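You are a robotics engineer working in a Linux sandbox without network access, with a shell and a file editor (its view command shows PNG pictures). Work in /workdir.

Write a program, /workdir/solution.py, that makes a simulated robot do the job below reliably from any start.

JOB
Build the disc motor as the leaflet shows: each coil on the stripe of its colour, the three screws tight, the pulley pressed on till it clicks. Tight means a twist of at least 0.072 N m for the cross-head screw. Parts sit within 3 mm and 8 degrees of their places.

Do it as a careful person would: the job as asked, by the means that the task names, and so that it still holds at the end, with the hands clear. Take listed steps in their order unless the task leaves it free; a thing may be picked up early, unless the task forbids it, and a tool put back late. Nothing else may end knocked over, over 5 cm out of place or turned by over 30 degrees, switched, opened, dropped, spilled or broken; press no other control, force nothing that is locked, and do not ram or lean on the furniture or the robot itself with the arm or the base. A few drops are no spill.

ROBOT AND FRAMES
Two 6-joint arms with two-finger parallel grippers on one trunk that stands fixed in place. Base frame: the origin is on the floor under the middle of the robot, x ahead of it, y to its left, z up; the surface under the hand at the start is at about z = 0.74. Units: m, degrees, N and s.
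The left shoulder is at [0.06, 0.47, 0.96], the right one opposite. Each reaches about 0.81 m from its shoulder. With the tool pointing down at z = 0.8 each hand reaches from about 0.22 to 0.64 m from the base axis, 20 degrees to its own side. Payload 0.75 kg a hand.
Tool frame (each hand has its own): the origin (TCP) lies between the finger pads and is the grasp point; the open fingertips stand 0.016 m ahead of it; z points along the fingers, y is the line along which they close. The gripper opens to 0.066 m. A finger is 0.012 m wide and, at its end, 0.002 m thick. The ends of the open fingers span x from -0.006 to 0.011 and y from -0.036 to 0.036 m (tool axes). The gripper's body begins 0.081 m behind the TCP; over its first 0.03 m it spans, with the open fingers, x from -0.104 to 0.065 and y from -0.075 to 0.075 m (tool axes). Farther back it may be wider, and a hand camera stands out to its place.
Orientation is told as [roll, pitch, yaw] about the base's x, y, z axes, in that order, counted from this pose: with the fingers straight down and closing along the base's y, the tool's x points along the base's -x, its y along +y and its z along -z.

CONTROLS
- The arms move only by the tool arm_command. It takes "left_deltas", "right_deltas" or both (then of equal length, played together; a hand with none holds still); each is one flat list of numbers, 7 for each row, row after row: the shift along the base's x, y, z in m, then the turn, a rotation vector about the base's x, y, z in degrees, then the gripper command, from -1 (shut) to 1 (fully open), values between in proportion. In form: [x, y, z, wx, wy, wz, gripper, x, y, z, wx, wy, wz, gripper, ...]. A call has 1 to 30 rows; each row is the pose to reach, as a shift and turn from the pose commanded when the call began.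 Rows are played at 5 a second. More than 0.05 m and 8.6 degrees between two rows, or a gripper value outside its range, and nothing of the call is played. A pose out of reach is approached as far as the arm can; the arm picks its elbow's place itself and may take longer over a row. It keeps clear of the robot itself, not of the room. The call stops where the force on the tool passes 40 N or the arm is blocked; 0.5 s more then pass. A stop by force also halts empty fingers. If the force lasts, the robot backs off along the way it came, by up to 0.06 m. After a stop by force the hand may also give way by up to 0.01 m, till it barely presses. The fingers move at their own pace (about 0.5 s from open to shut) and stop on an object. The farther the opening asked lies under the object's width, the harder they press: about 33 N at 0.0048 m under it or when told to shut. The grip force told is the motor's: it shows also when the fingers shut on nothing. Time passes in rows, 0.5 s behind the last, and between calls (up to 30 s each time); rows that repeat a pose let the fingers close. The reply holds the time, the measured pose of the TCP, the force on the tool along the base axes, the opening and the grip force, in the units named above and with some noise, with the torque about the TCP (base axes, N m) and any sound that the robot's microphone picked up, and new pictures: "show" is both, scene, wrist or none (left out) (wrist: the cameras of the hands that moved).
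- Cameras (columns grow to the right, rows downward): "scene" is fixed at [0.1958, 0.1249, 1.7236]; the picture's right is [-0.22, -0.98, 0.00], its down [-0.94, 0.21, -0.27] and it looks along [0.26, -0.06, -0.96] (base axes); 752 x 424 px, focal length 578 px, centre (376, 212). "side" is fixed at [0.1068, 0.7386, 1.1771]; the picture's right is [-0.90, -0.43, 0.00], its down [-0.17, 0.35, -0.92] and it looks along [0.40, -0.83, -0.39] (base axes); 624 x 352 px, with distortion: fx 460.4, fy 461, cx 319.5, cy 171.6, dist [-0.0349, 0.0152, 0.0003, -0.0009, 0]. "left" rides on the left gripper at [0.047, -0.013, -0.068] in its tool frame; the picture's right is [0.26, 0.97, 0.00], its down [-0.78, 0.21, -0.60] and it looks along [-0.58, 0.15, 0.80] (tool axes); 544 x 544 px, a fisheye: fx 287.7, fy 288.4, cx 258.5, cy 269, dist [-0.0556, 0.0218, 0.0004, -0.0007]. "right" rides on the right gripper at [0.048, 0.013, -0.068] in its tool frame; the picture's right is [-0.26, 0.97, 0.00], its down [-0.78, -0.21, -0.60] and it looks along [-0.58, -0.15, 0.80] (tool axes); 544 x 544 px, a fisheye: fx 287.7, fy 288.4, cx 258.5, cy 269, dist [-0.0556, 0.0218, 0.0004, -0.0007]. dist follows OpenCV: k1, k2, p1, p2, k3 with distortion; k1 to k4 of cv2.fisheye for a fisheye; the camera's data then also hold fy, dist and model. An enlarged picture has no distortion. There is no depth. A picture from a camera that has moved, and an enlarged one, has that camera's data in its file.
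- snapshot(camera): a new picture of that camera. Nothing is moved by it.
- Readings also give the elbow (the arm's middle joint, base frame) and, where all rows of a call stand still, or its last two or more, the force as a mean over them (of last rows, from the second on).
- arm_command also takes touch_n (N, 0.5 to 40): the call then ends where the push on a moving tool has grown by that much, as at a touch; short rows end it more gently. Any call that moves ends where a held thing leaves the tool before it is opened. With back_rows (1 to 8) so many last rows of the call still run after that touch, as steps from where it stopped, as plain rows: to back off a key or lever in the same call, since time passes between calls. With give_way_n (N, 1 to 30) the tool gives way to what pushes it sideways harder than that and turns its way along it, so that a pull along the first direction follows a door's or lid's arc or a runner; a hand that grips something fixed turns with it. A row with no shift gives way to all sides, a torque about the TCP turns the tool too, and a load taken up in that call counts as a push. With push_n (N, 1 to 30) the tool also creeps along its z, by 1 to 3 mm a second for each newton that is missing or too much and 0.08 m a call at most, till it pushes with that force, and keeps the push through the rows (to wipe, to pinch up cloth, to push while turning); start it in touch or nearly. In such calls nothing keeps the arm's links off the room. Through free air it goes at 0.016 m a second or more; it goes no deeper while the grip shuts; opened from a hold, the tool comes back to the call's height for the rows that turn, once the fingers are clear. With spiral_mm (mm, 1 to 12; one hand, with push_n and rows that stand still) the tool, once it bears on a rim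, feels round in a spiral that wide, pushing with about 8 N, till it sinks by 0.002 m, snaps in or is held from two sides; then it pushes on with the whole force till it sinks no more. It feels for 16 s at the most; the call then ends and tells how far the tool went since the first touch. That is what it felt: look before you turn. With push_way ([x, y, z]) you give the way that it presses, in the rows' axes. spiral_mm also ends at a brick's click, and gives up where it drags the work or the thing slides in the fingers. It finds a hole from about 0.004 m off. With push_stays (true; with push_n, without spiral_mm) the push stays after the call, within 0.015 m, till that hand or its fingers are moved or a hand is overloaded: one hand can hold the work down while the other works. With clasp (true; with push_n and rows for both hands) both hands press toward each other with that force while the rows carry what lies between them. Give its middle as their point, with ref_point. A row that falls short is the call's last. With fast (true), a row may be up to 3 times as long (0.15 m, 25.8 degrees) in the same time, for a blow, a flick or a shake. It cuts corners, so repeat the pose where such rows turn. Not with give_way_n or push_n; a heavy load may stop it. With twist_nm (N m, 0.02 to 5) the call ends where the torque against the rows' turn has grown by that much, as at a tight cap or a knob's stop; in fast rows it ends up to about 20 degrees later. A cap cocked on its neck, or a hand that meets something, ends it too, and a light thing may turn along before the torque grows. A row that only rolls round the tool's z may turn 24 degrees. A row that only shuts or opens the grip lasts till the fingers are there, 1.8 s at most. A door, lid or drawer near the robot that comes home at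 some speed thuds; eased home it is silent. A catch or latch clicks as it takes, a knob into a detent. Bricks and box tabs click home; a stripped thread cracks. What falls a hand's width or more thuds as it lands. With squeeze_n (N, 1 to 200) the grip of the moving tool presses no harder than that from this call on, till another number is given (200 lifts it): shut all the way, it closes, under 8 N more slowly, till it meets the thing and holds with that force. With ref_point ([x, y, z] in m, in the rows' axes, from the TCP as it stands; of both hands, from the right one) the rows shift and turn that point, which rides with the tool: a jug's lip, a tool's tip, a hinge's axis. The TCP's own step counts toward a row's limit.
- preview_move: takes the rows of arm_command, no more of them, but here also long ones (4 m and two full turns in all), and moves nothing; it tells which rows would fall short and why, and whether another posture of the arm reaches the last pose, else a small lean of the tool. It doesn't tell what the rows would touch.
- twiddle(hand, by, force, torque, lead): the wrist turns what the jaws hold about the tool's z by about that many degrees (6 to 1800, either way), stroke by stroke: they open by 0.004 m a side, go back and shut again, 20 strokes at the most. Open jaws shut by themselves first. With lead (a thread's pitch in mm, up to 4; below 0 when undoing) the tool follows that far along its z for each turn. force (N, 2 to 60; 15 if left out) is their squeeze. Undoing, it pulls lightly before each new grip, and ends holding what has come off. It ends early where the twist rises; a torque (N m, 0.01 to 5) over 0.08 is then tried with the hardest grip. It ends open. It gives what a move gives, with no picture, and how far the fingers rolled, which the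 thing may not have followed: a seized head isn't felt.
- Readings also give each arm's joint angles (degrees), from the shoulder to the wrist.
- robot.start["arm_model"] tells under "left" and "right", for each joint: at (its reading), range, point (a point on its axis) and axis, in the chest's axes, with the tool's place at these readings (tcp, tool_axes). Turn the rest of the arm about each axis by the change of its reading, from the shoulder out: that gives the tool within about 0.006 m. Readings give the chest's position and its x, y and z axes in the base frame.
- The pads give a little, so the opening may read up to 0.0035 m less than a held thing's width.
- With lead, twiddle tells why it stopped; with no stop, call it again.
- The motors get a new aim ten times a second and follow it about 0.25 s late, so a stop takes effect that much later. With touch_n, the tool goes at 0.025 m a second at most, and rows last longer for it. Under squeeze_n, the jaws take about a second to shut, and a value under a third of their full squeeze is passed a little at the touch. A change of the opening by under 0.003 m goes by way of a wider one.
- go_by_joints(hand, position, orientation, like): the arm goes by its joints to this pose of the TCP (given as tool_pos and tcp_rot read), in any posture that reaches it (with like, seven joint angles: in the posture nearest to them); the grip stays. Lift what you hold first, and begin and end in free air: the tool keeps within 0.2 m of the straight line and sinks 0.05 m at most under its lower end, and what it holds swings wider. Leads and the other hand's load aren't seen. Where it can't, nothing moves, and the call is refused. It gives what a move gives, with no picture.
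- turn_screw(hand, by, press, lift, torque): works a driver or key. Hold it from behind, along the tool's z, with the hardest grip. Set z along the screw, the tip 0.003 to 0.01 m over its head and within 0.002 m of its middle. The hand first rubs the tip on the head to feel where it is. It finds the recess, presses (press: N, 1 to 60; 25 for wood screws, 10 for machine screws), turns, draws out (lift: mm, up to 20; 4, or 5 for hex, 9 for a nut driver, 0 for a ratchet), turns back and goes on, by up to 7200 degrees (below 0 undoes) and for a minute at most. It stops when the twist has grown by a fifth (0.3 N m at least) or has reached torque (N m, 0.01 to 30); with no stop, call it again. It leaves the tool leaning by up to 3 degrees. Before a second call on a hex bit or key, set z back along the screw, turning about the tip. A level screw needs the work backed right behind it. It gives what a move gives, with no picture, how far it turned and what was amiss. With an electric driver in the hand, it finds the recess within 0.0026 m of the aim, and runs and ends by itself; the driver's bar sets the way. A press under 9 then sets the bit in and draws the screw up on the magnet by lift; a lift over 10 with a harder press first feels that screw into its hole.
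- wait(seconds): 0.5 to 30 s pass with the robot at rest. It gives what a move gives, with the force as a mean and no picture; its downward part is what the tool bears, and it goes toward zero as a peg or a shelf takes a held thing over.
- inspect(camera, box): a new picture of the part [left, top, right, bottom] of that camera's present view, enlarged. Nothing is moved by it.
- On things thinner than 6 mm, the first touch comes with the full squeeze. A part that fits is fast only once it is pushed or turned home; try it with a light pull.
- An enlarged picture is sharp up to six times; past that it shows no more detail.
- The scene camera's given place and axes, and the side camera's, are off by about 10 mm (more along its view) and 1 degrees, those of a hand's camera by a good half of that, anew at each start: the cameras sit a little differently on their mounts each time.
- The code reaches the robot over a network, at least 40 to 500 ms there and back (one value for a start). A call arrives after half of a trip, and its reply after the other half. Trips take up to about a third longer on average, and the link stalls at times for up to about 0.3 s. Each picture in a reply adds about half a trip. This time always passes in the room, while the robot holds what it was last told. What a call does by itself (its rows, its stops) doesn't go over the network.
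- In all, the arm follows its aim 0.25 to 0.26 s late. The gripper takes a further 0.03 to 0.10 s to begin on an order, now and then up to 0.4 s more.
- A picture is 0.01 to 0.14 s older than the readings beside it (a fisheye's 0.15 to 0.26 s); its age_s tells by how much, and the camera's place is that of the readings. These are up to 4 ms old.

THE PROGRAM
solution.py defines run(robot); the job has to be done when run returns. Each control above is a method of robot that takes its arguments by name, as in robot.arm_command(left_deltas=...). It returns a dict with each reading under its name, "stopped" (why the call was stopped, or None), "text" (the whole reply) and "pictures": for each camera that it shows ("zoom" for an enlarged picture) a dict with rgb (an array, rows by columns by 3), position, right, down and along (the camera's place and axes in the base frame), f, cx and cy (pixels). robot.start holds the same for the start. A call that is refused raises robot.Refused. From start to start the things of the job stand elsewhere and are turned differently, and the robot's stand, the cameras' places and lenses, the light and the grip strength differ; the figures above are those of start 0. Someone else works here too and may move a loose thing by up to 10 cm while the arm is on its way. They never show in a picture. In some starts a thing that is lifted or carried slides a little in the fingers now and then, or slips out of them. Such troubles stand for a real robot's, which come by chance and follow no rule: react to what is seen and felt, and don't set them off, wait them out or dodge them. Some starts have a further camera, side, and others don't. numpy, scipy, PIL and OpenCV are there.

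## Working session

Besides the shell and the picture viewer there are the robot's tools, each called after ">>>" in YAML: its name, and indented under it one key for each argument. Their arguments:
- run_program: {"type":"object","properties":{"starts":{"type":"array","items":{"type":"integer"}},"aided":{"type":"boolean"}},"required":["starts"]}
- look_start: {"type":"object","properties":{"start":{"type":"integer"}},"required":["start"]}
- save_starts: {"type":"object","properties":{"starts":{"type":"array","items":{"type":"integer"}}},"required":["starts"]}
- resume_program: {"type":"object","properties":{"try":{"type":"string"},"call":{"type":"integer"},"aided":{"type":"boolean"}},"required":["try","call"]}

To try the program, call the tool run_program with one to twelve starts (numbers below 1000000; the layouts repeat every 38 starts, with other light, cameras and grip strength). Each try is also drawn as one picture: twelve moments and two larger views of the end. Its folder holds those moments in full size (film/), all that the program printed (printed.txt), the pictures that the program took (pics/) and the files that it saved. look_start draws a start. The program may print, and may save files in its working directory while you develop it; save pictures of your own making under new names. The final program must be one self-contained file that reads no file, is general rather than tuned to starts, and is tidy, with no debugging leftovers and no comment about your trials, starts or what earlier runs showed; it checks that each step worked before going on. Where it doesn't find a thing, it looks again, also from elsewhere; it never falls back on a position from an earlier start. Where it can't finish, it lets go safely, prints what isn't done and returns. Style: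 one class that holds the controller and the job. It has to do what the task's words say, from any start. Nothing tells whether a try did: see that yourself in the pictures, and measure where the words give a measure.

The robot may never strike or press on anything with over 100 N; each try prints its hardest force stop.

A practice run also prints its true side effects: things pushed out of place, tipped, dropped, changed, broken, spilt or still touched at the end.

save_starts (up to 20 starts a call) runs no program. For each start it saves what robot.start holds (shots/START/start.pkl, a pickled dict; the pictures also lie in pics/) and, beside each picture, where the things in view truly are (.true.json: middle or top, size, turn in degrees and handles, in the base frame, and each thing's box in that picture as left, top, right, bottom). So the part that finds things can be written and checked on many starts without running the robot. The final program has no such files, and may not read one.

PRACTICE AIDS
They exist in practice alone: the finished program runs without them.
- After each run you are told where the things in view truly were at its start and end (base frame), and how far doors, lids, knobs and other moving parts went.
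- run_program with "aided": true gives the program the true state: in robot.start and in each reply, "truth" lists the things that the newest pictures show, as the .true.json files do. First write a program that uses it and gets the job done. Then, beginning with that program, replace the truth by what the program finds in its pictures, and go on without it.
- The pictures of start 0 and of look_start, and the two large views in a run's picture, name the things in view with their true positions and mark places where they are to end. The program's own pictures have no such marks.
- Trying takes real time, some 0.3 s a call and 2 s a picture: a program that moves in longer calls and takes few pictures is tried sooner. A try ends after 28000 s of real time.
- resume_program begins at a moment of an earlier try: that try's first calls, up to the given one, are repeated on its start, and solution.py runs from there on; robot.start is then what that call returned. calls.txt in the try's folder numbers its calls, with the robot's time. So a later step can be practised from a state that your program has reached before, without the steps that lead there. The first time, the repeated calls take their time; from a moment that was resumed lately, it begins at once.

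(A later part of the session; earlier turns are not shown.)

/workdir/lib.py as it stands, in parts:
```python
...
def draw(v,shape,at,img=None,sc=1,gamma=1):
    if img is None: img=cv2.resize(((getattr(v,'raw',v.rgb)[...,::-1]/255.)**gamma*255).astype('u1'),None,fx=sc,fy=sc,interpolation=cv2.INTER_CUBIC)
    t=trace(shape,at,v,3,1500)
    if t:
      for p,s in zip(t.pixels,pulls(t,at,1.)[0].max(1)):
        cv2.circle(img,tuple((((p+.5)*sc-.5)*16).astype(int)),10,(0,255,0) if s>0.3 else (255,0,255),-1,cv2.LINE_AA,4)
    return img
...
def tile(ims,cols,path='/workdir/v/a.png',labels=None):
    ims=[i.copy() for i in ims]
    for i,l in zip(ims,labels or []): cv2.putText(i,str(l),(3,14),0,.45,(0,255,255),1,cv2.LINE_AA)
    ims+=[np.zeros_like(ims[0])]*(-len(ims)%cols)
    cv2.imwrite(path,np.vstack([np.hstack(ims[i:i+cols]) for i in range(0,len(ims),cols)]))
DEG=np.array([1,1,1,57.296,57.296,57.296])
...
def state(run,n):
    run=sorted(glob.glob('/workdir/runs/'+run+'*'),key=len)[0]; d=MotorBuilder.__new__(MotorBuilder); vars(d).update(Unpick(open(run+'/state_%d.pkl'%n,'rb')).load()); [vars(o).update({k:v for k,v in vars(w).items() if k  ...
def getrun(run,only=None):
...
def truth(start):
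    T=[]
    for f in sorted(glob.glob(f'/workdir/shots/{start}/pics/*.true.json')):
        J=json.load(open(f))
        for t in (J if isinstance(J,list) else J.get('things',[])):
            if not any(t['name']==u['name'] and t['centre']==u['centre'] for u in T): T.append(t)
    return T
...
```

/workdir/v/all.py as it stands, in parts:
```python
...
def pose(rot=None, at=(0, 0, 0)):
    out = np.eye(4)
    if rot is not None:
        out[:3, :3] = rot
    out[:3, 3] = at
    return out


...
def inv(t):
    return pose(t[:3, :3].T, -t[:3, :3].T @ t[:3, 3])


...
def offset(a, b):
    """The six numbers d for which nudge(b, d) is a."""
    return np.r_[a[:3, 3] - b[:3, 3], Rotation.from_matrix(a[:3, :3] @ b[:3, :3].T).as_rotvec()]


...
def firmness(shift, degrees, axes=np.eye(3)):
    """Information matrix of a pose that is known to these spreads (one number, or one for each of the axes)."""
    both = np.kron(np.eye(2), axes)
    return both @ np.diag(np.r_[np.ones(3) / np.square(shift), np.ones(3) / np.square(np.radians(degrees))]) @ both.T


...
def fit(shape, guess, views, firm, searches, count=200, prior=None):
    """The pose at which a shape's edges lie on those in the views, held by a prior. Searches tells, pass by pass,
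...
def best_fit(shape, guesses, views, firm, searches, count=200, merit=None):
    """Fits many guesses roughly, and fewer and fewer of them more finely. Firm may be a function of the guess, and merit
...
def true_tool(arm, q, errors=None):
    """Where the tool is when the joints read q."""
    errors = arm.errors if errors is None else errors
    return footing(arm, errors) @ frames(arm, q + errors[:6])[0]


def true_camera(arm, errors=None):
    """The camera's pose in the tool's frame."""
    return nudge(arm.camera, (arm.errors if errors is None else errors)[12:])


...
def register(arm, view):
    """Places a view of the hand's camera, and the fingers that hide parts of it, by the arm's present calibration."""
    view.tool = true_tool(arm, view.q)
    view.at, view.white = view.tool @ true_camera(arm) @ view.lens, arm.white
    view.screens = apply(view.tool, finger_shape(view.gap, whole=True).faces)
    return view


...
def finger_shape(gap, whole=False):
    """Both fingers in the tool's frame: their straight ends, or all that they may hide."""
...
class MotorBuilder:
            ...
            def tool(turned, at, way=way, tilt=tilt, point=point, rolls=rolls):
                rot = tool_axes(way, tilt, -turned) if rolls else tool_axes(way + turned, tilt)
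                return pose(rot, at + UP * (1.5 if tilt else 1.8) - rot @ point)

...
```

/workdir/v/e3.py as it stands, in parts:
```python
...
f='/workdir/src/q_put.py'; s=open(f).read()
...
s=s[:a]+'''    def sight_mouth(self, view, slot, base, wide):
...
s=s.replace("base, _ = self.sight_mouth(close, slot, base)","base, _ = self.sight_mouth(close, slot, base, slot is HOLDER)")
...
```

View /workdir/runs/035_start48/film.png

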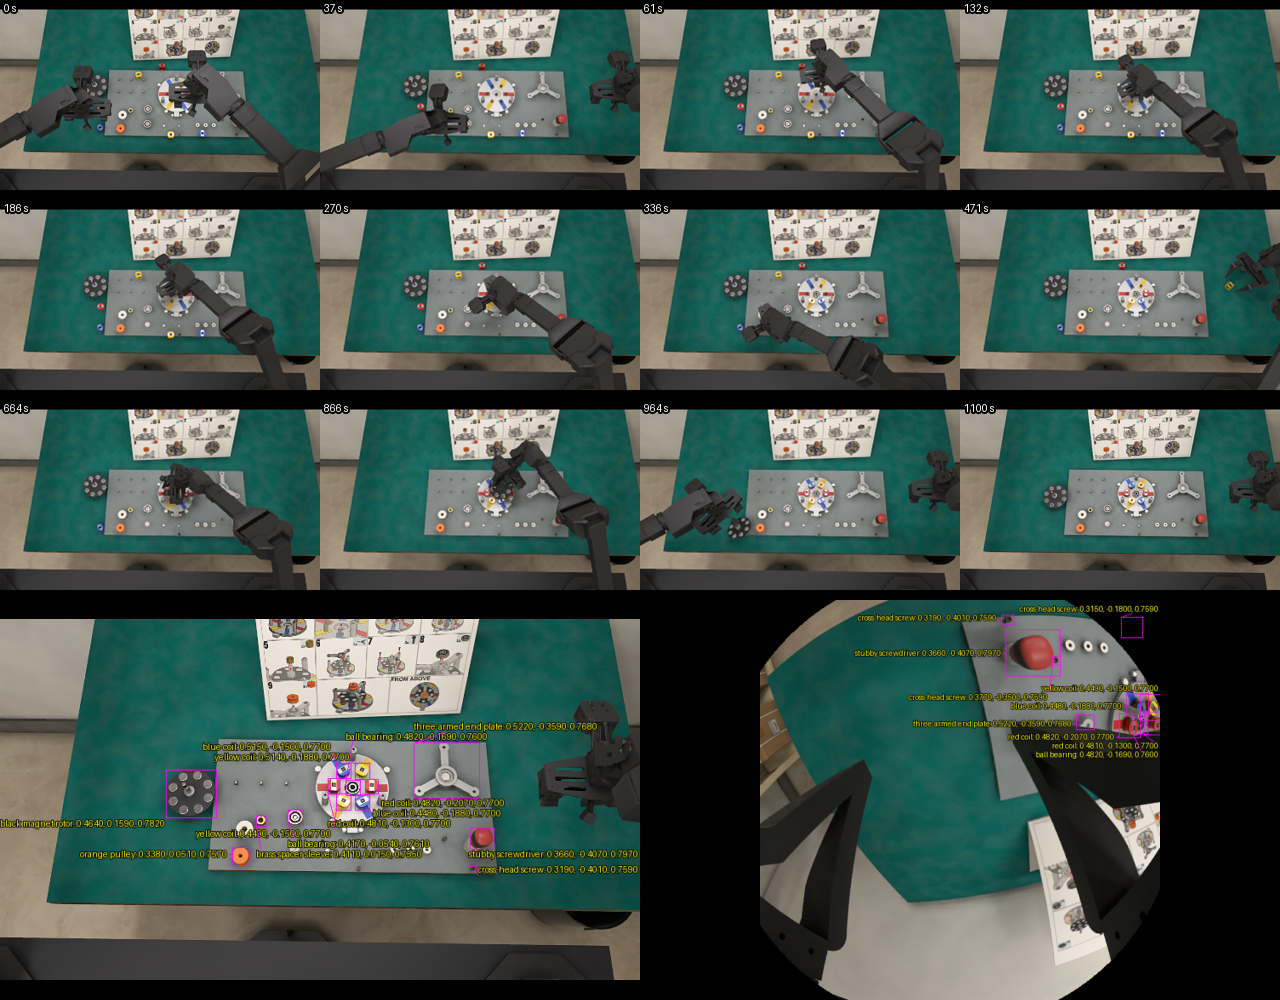

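```bash
cd /workdir && grep -E ' base | work |found|PLAN|STOP|SETB|ASTRAY|at grip' runs/035_start48/notes.txt | awk '$1<256' | cut -c1-200; awk '$1>=444' runs/035_start48/notes.txt | grep -v settle | cut -c1-210 | head -70
```

```text
6 t6 base right 0.75 429 [ -0.1    0.01 -16.32   0.75  -1.4   -0.02]
6 t6 base left 0.71 380 [-14.59  -5.35  -3.52   0.02   1.73   0.46]
9 t15 base left 0.77 382 [10.49  4.36  3.26  0.15  0.4   1.13]
11 t21 base left 0.71 367 [ 0.24 -0.11  1.14 -0.39  0.16 -0.13]
13 t26 base left 0.73 420 [ 0.07  0.1  -0.11  0.15  0.12  0.04]
16 t34 base left 0.74 408 [-0.01  0.62  0.06 -0.08 -0.27  0.  ]
18 t37 base left 0.73 288 [ 0.78  0.05 -0.49 -0.53 -0.33 -0.03]
20 t40 base left 0.72 302 [-0.31  0.31  0.45 -0.1  -0.22  0.1 ]
22 t43 base left 0.76 305 [ 1.16 -0.76 -0.6   0.41  0.06 -0.98]
22 t43 base left 0.71 379 [-0.53  0.65  0.18  0.03  0.01  0.1 ]
22 t43 base left 0.77 382 [-0.39 -0.06  0.15 -0.02 -0.07  0.03]
22 t43 base left 0.71 367 [-0.24  0.3   0.32 -0.04  0.2  -0.1 ]
22 t43 base left 0.74 420 [0.08 0.09 0.06 0.14 0.09 0.04]
22 t43 base left 0.73 408 [-0.05  0.58 -0.04 -0.06 -0.15 -0.02]
22 t43 base left 0.73 287 [ 0.54 -0.26 -0.31 -0.57 -0.24 -0.05]
22 t43 base left 0.72 306 [-0.76  0.97  0.98  0.04 -0.05  0.09]
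22 t43 base left 0.79 306 [ 0.69 -0.35 -1.04  0.38  0.2  -1.  ]
25 t55 base right 0.75 434 [ 4.36  0.45  3.67 -0.09 -0.94  0.1 ]
27 t61 base right 0.69 414 [-4.66  2.16  0.1   0.05 -0.45  0.06]
29 t66 base right 0.74 447 [ 0.08  1.09 -0.44 -0.55 -0.43  0.02]
31 t71 base right 0.79 436 [ 3.79  4.3   0.98 -0.03 -0.88  0.1 ]
33 t74 base right 0.63 259 [-1.21  1.91 -0.73  0.22 -0.77 -0.04]
35 t77 base right 0.21 213 [  2.38  12.31 -17.57   2.9    3.05   0.13]
37 t81 base right 0.0 0 [0. 0. 0. 0. 0. 0.]
37 t81 base right 0.75 426 [-0.24 -0.5   1.13 -0.01  0.05 -0.16]
37 t81 base right 0.76 430 [ 0.62 -0.86 -0.02  0.31  0.34 -0.08]
37 t81 base right 0.7 409 [-0.68 -0.58 -0.17 -0.1  -0.39 -0.07]
37 t81 base right 0.74 447 [-0.2   0.74 -0.28 -0.3  -0.09 -0.01]
37 t81 base right 0.79 439 [ 0.71  0.74 -1.49 -0.4  -0.64  0.15]
37 t81 base right 0.64 255 [-0.91  0.76  0.42  0.21 -0.21  0.06]
37 t81 base right 0.21 215 [  2.51  11.4  -16.28   2.73   2.21  -0.16]
37 t81 base right 0.0 0 [0. 0. 0. 0. 0. 0.]
37 t81 found screwdriver [-117. -235.   47.] [-0. -0.  1.]
37 t81 found rotor [ 30. 333.  22.] [-0. -0.  1.]
37 t81 found plate [  25. -189.   14.] [-0. -0.  1.]
37 t81 found bearing [-125.  115.   13.] [-0.  0.  1.]
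37 t81 found bearing [-65. 115.  12.] [0. 0. 1.]
37 t81 found pulley [-144.  220.   10.] [ 0. -0.  1.]
37 t81 found red coil [125.  61.   4.] [ 0.37 -0.01  0.93]
37 t81 found red coil [-54. 307.   2.] [-0. -0.  1.]
37 t81 found yellow coil [-166.   23.   10.] [ 0. -0.  1.]
37 t81 found yellow coil [ 83. 158.  10.] [-0. -0.  1.]
37 t81 found blue coil [-160.  -99.   11.] [-0.  0.  1.]
37 t81 found blue coil [-141.  302.    3.] [-0. -0.  1.]
37 t81 found sleeve [-71. 184.   7.] [-0. -0.  1.]
37 t81 found screw [-166.  -11.   11.] [0. 0. 1.]
37 t81 found screw [-105. -182.    9.] [-0. -0.  1.]
37 t81 found screw [-163. -233.    7.] [-0. -0.  1.]
37 t81 PLAN bearing right 0.54 [-125.  115.   13.] tilt 0 w 30 [ 56. -33.  67.  -1.  54.  -6.] [ 36. -32.  65.  -1.  55.   7.] the lower bearing
44 t124  at grip [2.68 4.51 9.32] [0.12 0.34 1.44]
50 t132  work 0.65 0.67 1052 [ 0.01 -0.18 -0.61  0.19 -0.33 -0.05]
62 t146  work 0.63 0.47 1093 [ 0.44  0.35 -1.11  0.29 -0.34 -0.04]
62 t146  work 0.64 0.47 1095 [ 0.43  0.35 -1.1   0.28 -0.35 -0.04]
74 t161  work 0.63 0.62 1079 [ 0.24  0.47 -0.58  0.19 -0.29 -0.03]
85 t174  work 0.62 0.61 1089 [ 0.33  0.25 -0.67  0.26 -0.3  -0.1 ]
98 t191 PLAN yellow coil right 0.08 [-166.   23.   10.] tilt 0 w 23.8 [ 51. -48. 100.   4.  34. -47.] [ 40. -38.  75.   1.  47. -21.] the yellow coil at 150 degrees
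105 t209  at grip [ 6.15  3.29 11.86] [ 0.29 -0.62 -1.4 ]
111 t216  work 0.65 0.68 929 [ 2.96  2.38 -0.98  0.39 -0.13 -0.  ]
128 t238 PLAN blue coil right 0.16 [-160.  -99.   11.] tilt 0 w 23.8 [ 36. -55. 113.   4.  34.  36.] [ 39. -39.  77.  -7.  51. -76.] the blue coil at 210 degrees
131 t250 STOP/SOUND arm_command stopped in row 8 (right hand): the force on the tool passed its limit at 41 N (the readings are from after the stop); the commanded pose is now the measured one []
133 t252 STOP/SOUND arm_command stopped in row 3 (right hand): the force on the tool passed its limit at 40 N (the readings are from after the stop); the commanded pose is now the measured one []
135 t255 STOP/SOUND arm_command stopped in row 3 (right hand): the force on the tool passed its limit at 40 N (the readings are from after the stop); the commanded pose is now the measured one []
138 t258  at grip [ 7.15  2.88 11.59] [-0.35  1.51  3.2 ]
144 t270  work 0.67 0.75 932 [ 4.48 -1.98 -1.04  0.4   0.34 -0.07]
158 t288 PLAN red coil left 2.16 [-59. 309.   2.] tilt 0 w 23.8 [-40. -37.  73.  -7.  51.  52.] [-59. -28.  53.  -2.  61.   1.] [-145.  160.    9.]
162 t305  at grip [ 0.5  -0.57  1.11] [ 0.04 -0.18 -0.14]
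171 t320 PLAN red coil right 0.03 [-145.  160.    9.] tilt 0 w 23.8 [ 60. -27.  57.  -1.  58. -60.] [ 32. -36.  71.  -1.  53.  33.] the red coil at 270 degrees
179 t342  at grip [ 3.25  4.51 12.1 ] [-0.17  0.22  1.1 ]
185 t352  work 0.33 0.62 967 [-4.73  3.39 -0.82 -0.25 -0.22 -0.03]
185 t352  work 0.54 0.63 986 [-4.7   3.38 -0.88 -0.26 -0.31 -0.03]
201 t374 PLAN blue coil right 4.74 [-141.  300.    3.] tilt 0 w 27.9 [ 63. -14.  34.  11.  45. -27.] [ 43. -35.  72. -31.  39.  75.] the blue coil at 30 degrees
203 t382 PLAN yellow coil right 6.24 [ 83. 158.  10.] tilt 0 w 26 [  48.  -11.   30.  -23.   45. -134.] [ 44. -34.  74. -40.  46. -80.] the yellow coil at 330 degrees
209 t410 found yellow coil [ 90. 162.  10.] [0. 0. 1.]
209 t410 PLAN yellow coil right 6.33 [ 90. 162.  10.] tilt 0 w 26 [  49.  -12.   34.  -29.   40. -128.] [-15. -24.  57.  12.  78.  26.] [  35. -380.    2.]
212 t428 PLAN yellow coil right 6.77 [102. 160.  16.] tilt 0 w 26 [  49.  -13.   36.  -37.   36. -121.] [-18. -24.  58.  19.  79.  35.] [  35. -380.    2.]
219 t444  at grip [-0.34  5.2   7.37] [-0.18 -0.98  1.76]
230 t471 PLAN yellow coil right 0.07 [  35. -380.    0.] tilt 0 w 23.8 [-11. -40.  86.   5.  39. -46.] [ 32. -33.  64.   2.  52. -29.] the yellow coil at 330 degrees
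236 t493 found yellow coil [  43. -393.    0.] [-0. -0.  1.]
236 t493 PLAN yellow coil right 0.08 [  43. -393.    0.] tilt 0 w 23.8 [-12. -39.  83.   5.  41. -54.] [ 32. -33.  64.   2.  52. -29.] the yellow coil at 330 degrees
242 t510 STOP/SOUND arm_command stopped in row 3 (right hand): the force on the tool passed its limit at 40 N (the readings are from after the stop); the commanded pose is now the measured one []
244 t513 STOP/SOUND arm_command stopped in row 3 (right hand): the force on the tool passed its limit at 40 N (the readings are from after the stop); the commanded pose is now the measured one []
245 t514  at grip [ 2.33 -1.46 13.6 ] [ 1.06  2.9  -7.2 ]
251 t522  work 0.5 0.61 887 [ 1.67 -1.25 -0.46  0.33 -0.09 -0.16]
251 t522  work 0.5 0.61 894 [ 1.67 -1.25 -0.45  0.32 -0.09 -0.16]
444 t917 examine 2 rotor right 0.27 212 [ 1.41 -1.2  -0.38] [-0. -0.  1.]
444 t917 examine 0.8 rotor right 0.39 213 [-3.36 -8.86  0.35] [-0.  0.  1.]
444 t917 examine 12 rotor right 0.44 199 [ -4.75  -0.72 -10.54] [0.43 0.4  0.81]
444 t917 CHECKPOINT 
444 t917 PLAN rotor left 10.35 [-121.  325.   24.] tilt 36 w 7.6 [ -51.  -52.   92.   22.   53. -107.] [-55. -15.  30. -12.  20.  13.] the rotor
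447 t929 examine 2 rotor left 0.2 211 [-0.34 -0.48  1.64] [0.51 0.33 0.8 ]
447 t929 examine 0.8 rotor left 0.3 217 [-7.51 -6.79  0.95] [0.46 0.4  0.79]
447 t929 examine 12 rotor left 0.31 216 [ -2.63   2.07 -22.22] [0.52 0.31 0.8 ]
447 t929 CHECKPOINT 
451 t939 found rotor [-136.  294.   20.] [0.38 0.33 0.87]
451 t939 CHECKPOINT 
451 t939 PLAN rotor right 9.08 [-136.  294.   20.] tilt 29 w 7.6 [ 64. -16.  30.   6.  47.   6.] [  19.  -27.   61.   53.   78. -122.] the rotor
454 t954 examine 2 rotor right 0.2 215 [ 1.23  1.93 -1.76] [0.4  0.21 0.89]
454 t954 examine 0.8 rotor right 0.41 212 [ 1.94 10.18 -0.12] [0.39 0.33 0.86]
454 t954 examine 12 rotor right 0.26 214 [ 0.09  8.23 -1.62] [0.26 0.16 0.95]
454 t954 CHECKPOINT 
459 t970 found rotor [-136.  294.   19.] [0.38 0.33 0.87]
459 t970 CHECKPOINT 
459 t970 PLAN rotor right 9.07 [-136.  294.   19.] tilt 29 w 7.6 [ 64. -16.  30.   6.  47.   6.] [  19.  -27.   61.   53.   78. -122.] the rotor
462 t982 examine 2 rotor right 0.19 208 [0.3  0.81 0.94] [0.43 0.27 0.86]
462 t982 examine 0.8 rotor right 0.42 209 [ 1.68 10.72 -0.59] [0.39 0.33 0.86]
462 t982 examine 12 rotor right 0.27 214 [ 4.39  7.5  -8.99] [0.18 0.23 0.96]
462 t982 CHECKPOINT 
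462 t982 PLAN rotor left 10.56 [-134.  304.   20.] tilt 30 w 7.6 [ -57.  -47.   85.   25.   63. -114.] [-55. -15.  30. -12.  20.  13.] the rotor
465 t996 examine 2 rotor left 0.37 207 [-2.81 -1.98  3.45] [0.43 0.42 0.8 ]
465 t996 examine 0.8 rotor left 0.79 216 [ -1.72 -10.47   0.29] [0.38 0.33 0.87]
466 t999  at grip [-0.87 -0.04 -1.06] [-0.14  0.38 -0.05]
467 t1001  gap 8.5 7.6 23.1
468 t1003  gap 8.5 7.6
469 t1003  hold 0.17 523 [-0.35 -0.48  1.99  2.67 -3.16  0.55]
469 t1003  hold 0.42 527 [-11.3   -0.16  10.08  -1.16 -22.95  -2.24]
469 t1003 SETBACK RuntimeError('the rotor sits badly in the fingers') 
469 t1003 CHECKPOINT 
475 t1016 PLAN rotor right 10.3 [ -5. 320.  22.] tilt 0 w 7.6 [  61.  -11.   29.  -23.   22. -150.] [ 20. -29.  62.  49.  75.  60.] the rotor
479 t1030 examine 2 rotor right 0.3 210 [ 1.2  -0.6   0.37] [0. 0. 1.]
479 t1030 examine 0.8 rotor right 0.36 213 [ 6.46  4.3  -0.52] [-0.  0.  1.]
479 t1030 examine 12 rotor right 0.4 212 [ 4.39 10.52 -7.92] [-0.51 -0.46  0.72]
479 t1030 CHECKPOINT 
485 t1050 found rotor [ -8. 318.  22.] [0. 0. 1.]
485 t1050 CHECKPOINT 
485 t1050 PLAN rotor right 9.88 [ -8. 318.  22.] tilt 0 w 7.6 [ 58. -12.  31.   2.  19.  -2.] [  20.  -29.   62.   49.   75. -120.] the rotor
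488 t1064 examine 2 rotor right 0.22 217 [-0.16  2.69  0.87] [ 0. -0.  1.]
488 t1064 examine 0.8 rotor right 0.25 218 [-0.73  8.78 -0.76] [ 0. -0.  1.]
488 t1064 examine 12 rotor right 0.37 199 [ 15.67  19.89 -13.96] [0.19 0.19 0.96]
488 t1064 CHECKPOINT 
493 t1080 found rotor [-247. -279.   15.] [-0.46 -0.3   0.84]
493 t1080 CHECKPOINT 
493 t1080 PLAN rotor right 3.05 [-247. -279.   15.] tilt 33 w 7.6 [-32. -71. 146.  40.  40. -46.] [ 26. -35.  64.  31.  66.  72.] the rotor
496 t1090 ASTRAY [11.88 -7.15  4.21 -1.33 -0.21  1.86]
499 t1093 ASTRAY [11.68 -7.28  3.8  -1.19 -0.38  1.11]
502 t1096 ASTRAY [11.98 -7.7   3.71 -1.19 -0.38  1.01]
503 t1097 SETBACK RuntimeError("the right arm doesn't get where it should") 
```

```bash
cd /workdir && cat > v/w5.py <<'EOF'
exec(open('/workdir/lib.py').read())
import re
for run in sorted(glob.glob('/workdir/runs/035_*')):
    cp=min(int(re.findall(r'state_(\d+)',f)[0]) for f in glob.glob(run+'/state_*')); d=state(run.split('/')[-1],cp)
    for a in d.arms:
        res=[np.linalg.norm(s.weight@offset((np.eye(4) if s.q is None else true_tool(a,s.q))@true_camera(a)@s.seen,s.truth)) for s in a.sightings]
        print(run[-2:],a.hand[0],'q',np.degrees(a.errors[:6]).round(1),'cam',a.errors[12:15].round(1),np.degrees(a.errors[15:]).round(1),'fingers',np.round([r for r,s in zip(res,a.sightings) if s.q is None],1),'base',np.round([r for r,s in zip(res,a.sightings) if s.q is not None],1))
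EOF
python3 v/w5.py
```

```text
38 r q [-0.  -0.8 -0.1 -1.3  2.1 -1. ] cam [ 0.1 -1.2 -0.4] [-0.1 -0.3 -0.6] fingers [0.8 1.8 1.8 1.1] base [1.2 1.9 1.8 3.  1.2 1.9 1.6 6.8]
38 l q [-0.  -0.5  0.1  1.2 -1.2  1.8] cam [-9.5  5.7  3.6] [-0.6 -0.   0.2] fingers [0.9 1.  0.8 1. ] base [0.5 0.8 0.7 1.1 1. ]
39 r q [ 0.  -0.1 -0.2  4.2 -0.6  1.3] cam [-0.6  1.5  7. ] [ 0.2 -0.5 -1. ] fingers [0.5 1.8 1.3 1. ] base [0.6 1.6 0.8 1.8 0.3 1.1 1.2]
39 l q [ 0.  -0.1 -0.9 -2.1 -0.5  1.2] cam [ 13.3   1.9 -15. ] [ 0.5  0.  -0.3] fingers [ 1.7  1.9 20.7  2. ] base [1.1 1.2 1.3 0.5 1.1 1.  1.1 2.1]
40 r q [ 0.  -0.2 -0.3  1.1 -0.5  4.8] cam [-5.7  2.5  2.4] [-0.1 -0.3 -0.1] fingers [0.7 0.9 1.4 1.2] base [0.6 2.3 1.2 1.1 0.3 0.9]
40 l q [ 0.  -0.4 -0.3 -0.1 -1.2 -1.4] cam [-0.6  3.1  4.7] [ 0.3 -0.3  0.5] fingers [1.3 1.8 9.7 2.8] base [1.3 1.6 1.4 1.6 1.8 0.6 0.7 1.9]
43 r q [ 0.  -0.7 -0.2  0.7  1.8  2.4] cam [-2.1 -6.3 -0.8] [ 0.2 -0.5 -0.4] fingers [0.7 1.4 2.1 0.5] base [1.1 0.9 1.  0.7 0.7 0.9]
43 l q [ 0.  -0.3  0.   2.7  2.   4.1] cam [ 0.7 -1.4  1.7] [ 0.3 -0.3  0.5] fingers [1.1 0.8 3.1 2.7] base [0.5 1.3 1.  0.6 0.7]
47 r q [ 0.   0.5  0.6 -2.9  1.2  3.3] cam [-4.9 -0.3  2.9] [ 0.2 -0.1 -0.3] fingers [0.9 1.7 1.4 0.6] base [0.9 1.1 0.9 0.8 0.8 1.5 3.1]
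47 l q [ 0.   0.1  0.1 -0.5 -0.3 -6.7] cam [ 1.6 -3.8 -5.4] [-0.7  0.7 -0.2] fingers [0.9 1.9 1.6 1.6] base [0.7 0.8 1.  0.6 0.9 0.6 1.1]
48 r q [-0.  -1.2 -0.9  0.8  3.2 -1.7] cam [-9.3  3.  24.6] [ 0.3 -0.3  0.2] fingers [7.8 9.2 7.7] base [1.8 3.9 2.9 3.4 2.3 2.5]
48 l q [-0.  -0.1 -0.1  1.5 -0.8 -1.3] cam [1.8 1.4 3.2] [0.4 0.  0.1] fingers [1.  0.8 2.2 1.6] base [1.1 1.  0.8 0.7 1.6 1.1 0.6 1.9]
64 r q [-0.  -0.2 -0.3  1.9  1.7 -0.6] cam [ 1.1  2.1 -3.6] [ 0.3  0.7 -0.5] fingers [1.  0.7 0.8 1.1] base [ 0.4  1.4  1.1  1.   1.   0.7  1.7 16.8]
64 l q [-0.   0.5  0.1 -0.6  1.4 -3.2] cam [-1.8  0.1 -4.5] [ 0.1  0.1 -0.4] fingers [0.8 1.4 4.  1.5] base [0.7 1.7 0.9 1.2 0.4 1.  1.7]
66 r q [ 0.   0.   0.2 -2.7 -0.2 -1.3] cam [-3.1  3.2  0.8] [-0.1 -0.4 -0.5] fingers [0.7 1.1 0.9 0.9] base [1.  0.8 1.  0.6 1.8 0.9 1.6 6.3]
66 l q [-0.  -0.3 -0.3  1.9  0.7 -0.6] cam [-0.7  0.9 -2.3] [ 0.5 -0.6  0.5] fingers [2.1 0.5 7.7 1.2] base [1.  1.4 1.8 0.8 0.7 0.7]
67 r q [-0.  -0.3  0.  -1.2  0.4 -0.6] cam [ 6.6 -1.  -3.6] [-0.3 -0.5 -0. ] fingers [0.9 0.9 2.3 0.7] base [1.2 1.5 1.  2.2 0.8 1.4 1.6]
67 l q [-0.  -0.1 -0.5 -0.1  1.3  0.4] cam [1.4 2.8 3.5] [ 0.1  0.8 -0.3] fingers [ 1.8  1.1 10.6  1.7] base [2.  0.8 1.  1.  1.3 0.7 1.  1.7]
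68 r q [ 0.  -0.1  0.2 -3.1 -0.1  3.9] cam [ 8.  -0.2 -4.3] [-0.3  0.4 -0.1] fingers [0.5 1.4 1.3 1.5] base [ 1.   1.8  0.6  2.   2.2  1.6  1.4 15.5]
68 l q [ 0.   0.1  0.2 -1.1  0.9  2.8] cam [-1.6 -2.4  1.9] [-0.4  0.3  0.3] fingers [1.  1.1 2.  1.4] base [0.7 0.7 1.  0.7 0.4 0.6]
69 r q [-0.  -0.1  0.2  1.   0.9 -1.7] cam [-0.1 -5.1  0.3] [-0.3  0.1 -0.2] fingers [1.9 1.5 3.3 1.1] base [0.5 0.9 0.3 0.7 0.6 0.8]
69 l q [-0.   0.1 -0.2 -0.6 -2.1 -2.7] cam [ 2.2 -3.5 -5.7] [0.4 0.7 0.3] fingers [1.2 1.6 9.  1.2] base [1.1 1.1 0.4 1.3 0.5 0.8 0.8]
70 r q [ 0.   0.1 -0.4  0.6  4.   0.8] cam [ 2.3  5.  -0.2] [-0.5  0.1  0.2] fingers [0.8 1.9 0.6 1.7] base [0.9 1.1 0.8 1.2 1.6 0.8 1.2 1.9]
70 l q [ 0.   0.3 -0.5  2.6 -2.1  2.2] cam [ 2.8  2.4 -4.8] [-0.1  0.1  0. ] fingers [1.2 1.6 9.7 1.5] base [0.7 0.9 1.3 0.6 1.6 1.1 3.4]
```

```bash
cd /workdir && cat > v/w6.py <<'EOF'
exec(open('/workdir/lib.py').read())
run='035_start48'; L=getrun(run,range(38)); d=state(run,37); arm=d.arms[0]; ims=[]
V=[v for v in L.views if v.hand=='right'][:4]; S=[s for s in arm.sightings if s.q is None]
print([ (v.n,v.gap) for v in V])
for s in S: print(offset(s.truth@inv(s.seen),arm.camera)*DEG)
for v in V:
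    v.arm=arm; register(arm,v); v.screens=np.zeros((0,3,3)); ims.append(draw(v,finger_shape(v.gap),v.tool,gamma=.6))
tile(ims,2)
EOF
python3 v/w6.py
```

```text
[(5, 66.0), (25, 30.0), (27, 10.0), (29, 66.19999999999999)]
[-7.29  3.24 24.02  0.38  0.19  0.26]
[-9.32  1.33 28.84 -0.02  0.23 -0.51]
[-7.17  3.47 23.74  0.43  0.09  0.38]
```

View /workdir/v/a.png

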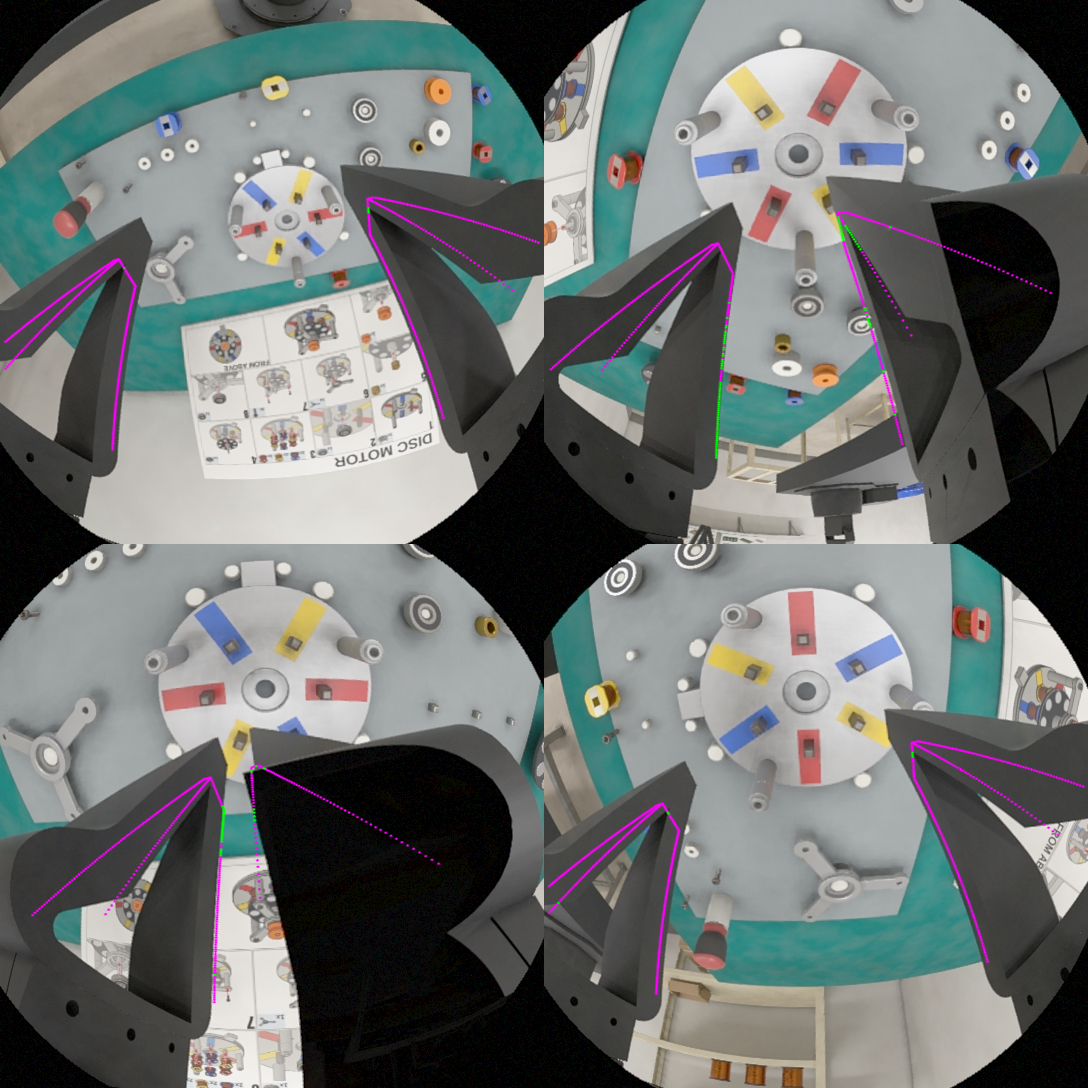

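```bash
cd /workdir && cat > v/w7.py <<'EOF'
exec(open('/workdir/lib.py').read())
import re
ims=[];lab=[]
runs=sorted(glob.glob('/workdir/runs/03[2345]_*'))[int(sys.argv[1])::2]
for run in runs:
    name=run.split('/')[-1]
    try: L=getrun(name,range(8))
    except Exception as e: print(name,e); continue
    for v in L.views[:2]:
        arm=v.arm; got=arm.errors[12:15].copy(); arm.errors=np.zeros(18); register(arm,v); v.screens=np.zeros((0,3,3)); sh=finger_shape(v.gap)
        cam=lambda f:offset(inv(f.at)@v.at@inv(v.lens),arm.camera)*DEG
        t=time.process_time(); old=fit(sh,v.tool,[v],firmness(8,1),(12,7,4,2,0.8),300)
        G=[v.tool@pose(None,s) for s in product((-8,0,8),repeat=3)]
        new=best_fit(sh,G,[v],firmness(8,1),(6,4,3,2,1.3,0.8),300)
        print(name,v.hand[0],'old %.2f'%old.score,cam(old)[:3],'new %.2f'%new.score,cam(new),'%.1fs'%(time.process_time()-t),'DIFF' if np.linalg.norm(cam(old)[:3]-cam(new)[:3])>1.5 else '',flush=True)
EOF
(python3 v/w7.py 0 > v/w7a.txt 2>&1 &); python3 v/w7.py 1 > v/w7b.txt 2>&1; sleep 5; sort v/w7a.txt v/w7b.txt
```

```text
032_start0 l old 0.78 [4.29 7.4  0.53] new 0.78 [ 4.28  7.4   0.53 -0.58  0.14  0.26] 0.2s 
032_start0 r old 0.80 [-4.73 -0.17 10.28] new 0.80 [-4.73 -0.17 10.28 -0.57 -0.21  0.01] 0.2s 
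032_start1 l old 0.80 [-4.19 -7.82 -4.93] new 0.80 [-4.19 -7.83 -4.92  0.08  0.02  0.26] 0.2s 
032_start1 r old 0.79 [ 4.08 -5.33 -0.7 ] new 0.79 [ 4.08 -5.34 -0.7  -0.28 -0.56 -0.38] 0.2s 
032_start10 l old 0.76 [ 0.16 -3.69 -3.31] new 0.77 [ 0.15 -3.69 -3.31 -0.23 -0.06 -0.  ] 0.2s 
032_start10 r old 0.75 [-1.4   0.76 10.81] new 0.75 [-1.4   0.76 10.82  0.06  0.19 -0.59] 0.2s 
032_start11 l old 0.81 [-5.08  5.22 -7.02] new 0.81 [-5.08  5.22 -7.02  0.03 -0.14  0.21] 0.2s 
032_start11 r old 0.79 [  5.45   1.53 -10.46] new 0.78 [  5.45   1.54 -10.46  -0.15   0.49  -0.03] 0.2s 
032_start13 l old 0.74 [ 8.6   4.96 -5.69] new 0.74 [ 8.6   4.97 -5.69 -0.14 -0.35  0.05] 0.2s 
032_start13 r old 0.78 [0.89 1.73 5.19] new 0.78 [ 0.9   1.72  5.19 -0.68 -0.31  0.11] 0.2s 
032_start16 l old 0.78 [-4.14 -3.93  7.64] new 0.78 [-4.15 -3.94  7.65 -0.5  -0.03  0.13] 0.2s 
032_start16 r old 0.77 [ 2.31  1.43 -6.13] new 0.77 [ 2.31  1.43 -6.13 -0.54 -0.24  0.59] 0.2s 
032_start19 l old 0.81 [-2.04 -3.32 -9.7 ] new 0.81 [-2.04 -3.31 -9.71 -0.12 -0.43  0.62] 0.2s 
032_start19 r old 0.79 [-1.73 -3.96  7.44] new 0.79 [-1.72 -3.96  7.44 -0.2  -0.45 -0.12] 0.2s 
032_start20 l old 0.75 [ 6.01  0.26 -2.44] new 0.75 [ 6.02  0.26 -2.44 -0.37 -0.43  0.12] 0.2s 
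032_start20 r old 0.75 [ 4.25  1.74 -7.53] new 0.75 [ 4.25  1.73 -7.54 -0.23 -0.28  0.03] 0.2s 
032_start21 l old 0.83 [ 5.21 -7.78 -3.8 ] new 0.83 [ 5.21 -7.77 -3.81  0.6  -0.3   0.3 ] 0.2s 
032_start21 r old 0.77 [-1.27  1.83 -0.58] new 0.77 [-1.28  1.83 -0.58 -0.01 -0.21 -0.1 ] 0.2s 
032_start22 l old 0.75 [ 4.85  1.22 -2.1 ] new 0.75 [ 4.84  1.22 -2.11 -0.06  0.08 -0.69] 0.2s 
032_start22 r old 0.81 [-1.28  2.63 -1.39] new 0.81 [-1.28  2.63 -1.39  0.27 -0.2   0.03] 0.2s 
032_start5 l old 0.80 [-9.55 -4.04 11.43] new 0.80 [-9.55 -4.05 11.43  0.17 -0.61 -0.16] 0.2s 
032_start5 r old 0.81 [  6.3    4.75 -14.71] new 0.81 [  6.3    4.77 -14.7    0.27  -0.48   0.16] 0.2s 
032_start9 l old 0.82 [-6.06  3.49 -5.02] new 0.82 [-6.06  3.49 -5.02 -0.16  0.09  0.34] 0.2s 
032_start9 r old 0.81 [-8.07 -2.39  2.19] new 0.81 [-8.07 -2.39  2.2   0.37 -0.48 -0.02] 0.2s 
033_start0 l old 0.78 [4.28 7.32 0.51] new 0.78 [ 4.28  7.32  0.51 -0.55  0.12  0.23] 0.2s 
033_start0 r old 0.80 [-4.73 -0.15 10.28] new 0.80 [-4.73 -0.15 10.28 -0.55 -0.19  0.  ] 0.2s 
033_start1 l old 0.79 [-4.17 -7.83 -4.94] new 0.79 [-4.17 -7.83 -4.94  0.05  0.02  0.22] 0.2s 
033_start1 r old 0.79 [ 4.08 -5.3  -0.7 ] new 0.79 [ 4.08 -5.31 -0.7  -0.21 -0.6  -0.38] 0.2s 
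033_start10 l old 0.77 [ 0.14 -3.74 -3.3 ] new 0.77 [ 0.14 -3.73 -3.31 -0.22 -0.11  0.01] 0.2s 
033_start10 r old 0.75 [-1.4   0.76 10.79] new 0.75 [-1.4   0.76 10.8   0.06  0.19 -0.56] 0.2s 
033_start11 l old 0.81 [-5.08  5.22 -7.02] new 0.81 [-5.08  5.22 -7.02  0.03 -0.13  0.21] 0.2s 
033_start11 r old 0.78 [  5.45   1.53 -10.46] new 0.78 [  5.45   1.54 -10.46  -0.15   0.49  -0.03] 0.2s 
033_start13 l old 0.74 [ 8.6   4.96 -5.69] new 0.74 [ 8.6   4.97 -5.69 -0.15 -0.35  0.06] 0.2s 
033_start13 r old 0.78 [0.9  1.74 5.2 ] new 0.78 [ 0.9   1.74  5.2  -0.67 -0.32  0.12] 0.2s 
033_start16 l old 0.78 [-4.15 -3.94  7.65] new 0.78 [-4.15 -3.94  7.65 -0.5  -0.03  0.13] 0.2s 
033_start16 r old 0.77 [ 2.31  1.43 -6.13] new 0.77 [ 2.32  1.42 -6.13 -0.55 -0.25  0.58] 0.2s 
033_start19 l old 0.81 [-2.04 -3.32 -9.7 ] new 0.81 [-2.04 -3.32 -9.69 -0.14 -0.43  0.6 ] 0.2s 
033_start19 r old 0.79 [-1.72 -3.95  7.44] new 0.79 [-1.72 -3.96  7.44 -0.16 -0.42 -0.09] 0.2s 
033_start20 l old 0.74 [ 5.99  0.25 -2.46] new 0.74 [ 5.99  0.25 -2.45 -0.46 -0.39  0.18] 0.2s 
033_start20 r old 0.76 [ 4.26  1.68 -7.55] new 0.76 [ 4.26  1.67 -7.55 -0.23 -0.32  0.  ] 0.2s 
033_start21 l old 0.83 [ 5.21 -7.78 -3.8 ] new 0.83 [ 5.21 -7.77 -3.81  0.6  -0.3   0.3 ] 0.2s 
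033_start21 r old 0.77 [-1.27  1.83 -0.59] new 0.77 [-1.28  1.83 -0.58 -0.01 -0.2  -0.1 ] 0.2s 
033_start22 l old 0.77 [ 4.84  1.19 -2.09] new 0.77 [ 4.84  1.2  -2.09 -0.11  0.02 -0.7 ] 0.2s 
033_start22 r old 0.81 [-1.26  2.59 -1.39] new 0.81 [-1.25  2.59 -1.4   0.28 -0.17  0.02] 0.2s 
033_start5 l old 0.80 [-9.55 -4.03 11.43] new 0.80 [-9.55 -4.04 11.43  0.15 -0.69 -0.14] 0.2s 
033_start5 r old 0.81 [  6.29   4.81 -14.69] new 0.81 [  6.28   4.81 -14.68   0.28  -0.41   0.21] 0.2s 
033_start9 l old 0.82 [-6.06  3.49 -5.01] new 0.82 [-6.06  3.49 -5.01 -0.17  0.09  0.33] 0.2s 
033_start9 r old 0.81 [-8.07 -2.4   2.19] new 0.81 [-8.07 -2.39  2.2   0.37 -0.48 -0.01] 0.2s 
034_start26 l old 0.76 [-3.29  4.75 -0.42] new 0.76 [-3.29  4.75 -0.42  0.88 -0.29 -0.61] 0.2s 
034_start26 r old 0.77 [  6.9    2.03 -10.96] new 0.77 [  6.91   2.02 -10.97  -0.31   0.46  -0.4 ] 0.2s 
034_start27 l old 0.79 [-0.36  2.66 -7.32] new 0.79 [-0.36  2.67 -7.32 -0.28  0.01  0.37] 0.2s 
034_start27 r old 0.83 [-7.59 -5.72  1.11] new 0.83 [-7.59 -5.72  1.12  0.13 -0.1  -0.31] 0.2s 
034_start28 l old 0.76 [ 4.95  2.55 -0.01] new 0.76 [ 4.95  2.54 -0.    0.29 -0.14 -0.17] 0.2s 
034_start28 r old 0.78 [ 0.46 -0.12 -4.04] new 0.78 [ 0.45 -0.12 -4.03 -0.47 -0.55  0.29] 0.2s 
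034_start29 l old 0.75 [-2.4   6.93  4.13] new 0.75 [-2.41  6.92  4.13  0.13 -0.8  -0.09] 0.2s 
034_start29 r old 0.76 [-1.34  7.32  3.21] new 0.76 [-1.34  7.32  3.22 -0.01 -0.07  0.44] 0.2s 
034_start30 l old 0.81 [ 0.22 -0.54 -8.63] new 0.81 [ 0.22 -0.54 -8.63 -0.2  -0.47 -0.03] 0.2s 
034_start30 r old 0.76 [  4.25   5.85 -14.47] new 0.76 [  4.24   5.86 -14.47   0.11  -0.52   0.43] 0.2s 
034_start31 l old 0.76 [1.66 5.55 5.22] new 0.76 [ 1.66  5.54  5.23 -0.15  0.22 -0.42] 0.2s 
034_start31 r old 0.81 [-0.77 -3.72 -0.18] new 0.80 [-0.77 -3.72 -0.18 -0.09  0.    0.11] 0.2s 
034_start32 l old 0.76 [-0.97  5.4  -3.66] new 0.76 [-0.97  5.39 -3.65 -0.18 -0.04 -0.01] 0.2s 
034_start32 r old 0.79 [-2.04  0.94  7.4 ] new 0.79 [-2.03  0.93  7.41  0.54  0.17 -0.79] 0.2s 
034_start33 l old 0.74 [-1.9  -0.58 13.17] new 0.74 [-1.9  -0.58 13.17 -0.03 -0.35 -0.67] 0.2s 
034_start33 r old 0.78 [  3.05   3.26 -10.95] new 0.78 [  3.06   3.26 -10.96   0.11  -0.4    0.  ] 0.3s 
034_start34 l old 0.80 [ 2.95 -8.01 -8.35] new 0.80 [ 2.94 -8.01 -8.35 -0.54 -0.36 -0.46] 0.2s 
034_start34 r old 0.77 [ 1.41  3.66 -5.85] new 0.77 [ 1.42  3.67 -5.84 -0.22 -0.17 -0.66] 0.2s 
034_start35 l old 0.79 [ 3.49 -0.27 -8.29] new 0.79 [ 3.49 -0.28 -8.28  0.23  0.1  -0.49] 0.2s 
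034_start35 r old 0.78 [-0.63 -3.7   8.3 ] new 0.78 [-0.64 -3.7   8.3   0.09 -0.29 -0.05] 0.3s 
034_start36 l old 0.76 [ 0.6  -0.74  1.55] new 0.76 [ 0.6  -0.74  1.55 -0.44  0.31  0.2 ] 0.2s 
034_start36 r old 0.79 [-3.58 -1.    5.1 ] new 0.79 [-3.58 -1.    5.1   0.11  0.1  -0.36] 0.2s 
034_start37 l old 0.77 [-1.38  3.79  0.34] new 0.77 [-1.38  3.8   0.34 -0.41 -0.23  0.04] 0.2s 
034_start37 r old 0.77 [  1.94   3.34 -16.05] new 0.77 [  1.94   3.34 -16.05  -0.23  -0.28  -0.44] 0.2s 
035_start38 l old 0.84 [-9.25  5.6   3.42] new 0.84 [-9.25  5.6   3.42 -0.55 -0.09  0.19] 0.2s 
035_start38 r old 0.79 [ 0.11 -1.35 -0.58] new 0.79 [ 0.12 -1.37 -0.58 -0.19 -0.1  -0.67] 0.2s 
035_start39 l old 0.77 [ 13.94   1.74 -15.4 ] new 0.77 [ 13.94   1.74 -15.4    0.66  -0.29  -0.43] 0.2s 
035_start39 r old 0.76 [-0.77  1.58  7.17] new 0.76 [-0.77  1.57  7.18  0.18 -0.49 -0.99] 0.2s 
035_start40 l old 0.76 [-0.43  2.86  4.83] new 0.76 [-0.44  2.87  4.84 -0.11 -0.54  0.39] 0.2s 
035_start40 r old 0.82 [-5.61  2.52  2.41] new 0.82 [-5.62  2.52  2.41 -0.23 -0.3  -0.08] 0.2s 
035_start43 l old 0.81 [ 0.87 -1.61  1.3 ] new 0.81 [ 0.87 -1.61  1.3   0.33 -0.22  0.38] 0.2s 
035_start43 r old 0.79 [-1.98 -6.33 -1.06] new 0.79 [-1.98 -6.33 -1.06  0.17 -0.54 -0.31] 0.2s 
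035_start47 l old 0.80 [ 1.68 -3.69 -5.12] new 0.80 [ 1.68 -3.69 -5.13 -0.71  0.46 -0.22] 0.2s 
035_start47 r old 0.81 [-4.75 -0.32  2.92] new 0.81 [-4.75 -0.32  2.92  0.26 -0.39 -0.28] 0.2s 
035_start48 l old 0.77 [2.07 1.01 3.07] new 0.77 [ 2.07  1.01  3.07  0.09 -0.13  0.03] 0.2s 
035_start48 r old 0.47 [-7.32  3.28 24.04] new 0.84 [-11.17   3.6    2.22   0.29  -0.09  -0.06] 0.2s DIFF
035_start64 l old 0.76 [-1.57  0.02 -4.54] new 0.76 [-1.56  0.02 -4.53 -0.05 -0.06 -0.53] 0.2s 
035_start64 r old 0.77 [ 1.33  2.01 -3.36] new 0.77 [ 1.33  2.01 -3.36  0.3   0.32 -0.45] 0.2s 
035_start66 l old 0.78 [-0.79  0.62 -1.25] new 0.78 [-0.79  0.62 -1.25  0.36 -0.72  0.49] 0.2s 
035_start66 r old 0.78 [-2.9   3.33  0.89] new 0.78 [-2.9   3.33  0.9  -0.01 -0.62 -0.38] 0.2s 
035_start67 l old 0.76 [1.9  2.29 3.27] new 0.76 [ 1.89  2.3   3.27 -0.07  0.44 -0.5 ] 0.2s 
035_start67 r old 0.76 [ 6.76 -0.85 -3.54] new 0.76 [ 6.76 -0.85 -3.54 -0.07 -0.65  0.14] 0.2s 
035_start68 l old 0.80 [-1.51 -2.79  2.46] new 0.80 [-1.52 -2.8   2.47 -0.51  0.06  0.17] 0.2s 
035_start68 r old 0.75 [ 8.28 -0.28 -4.13] new 0.75 [ 8.28 -0.28 -4.13 -0.39  0.31 -0.03] 0.3s 
035_start69 l old 0.78 [ 2.48 -3.3  -5.51] new 0.78 [ 2.48 -3.31 -5.51  0.52  0.29  0.23] 0.2s 
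035_start69 r old 0.83 [-0.02 -5.25  0.72] new 0.83 [-0.02 -5.26  0.71 -0.21 -0.32 -0.08] 0.2s 
035_start70 l old 0.79 [ 3.34  2.38 -4.93] new 0.79 [ 3.34  2.38 -4.93 -0.17 -0.22 -0.02] 0.2s 
035_start70 r old 0.76 [2.33 5.05 0.1 ] new 0.76 [ 2.33  5.06  0.1  -0.41 -0.02  0.33] 0.2s 
```

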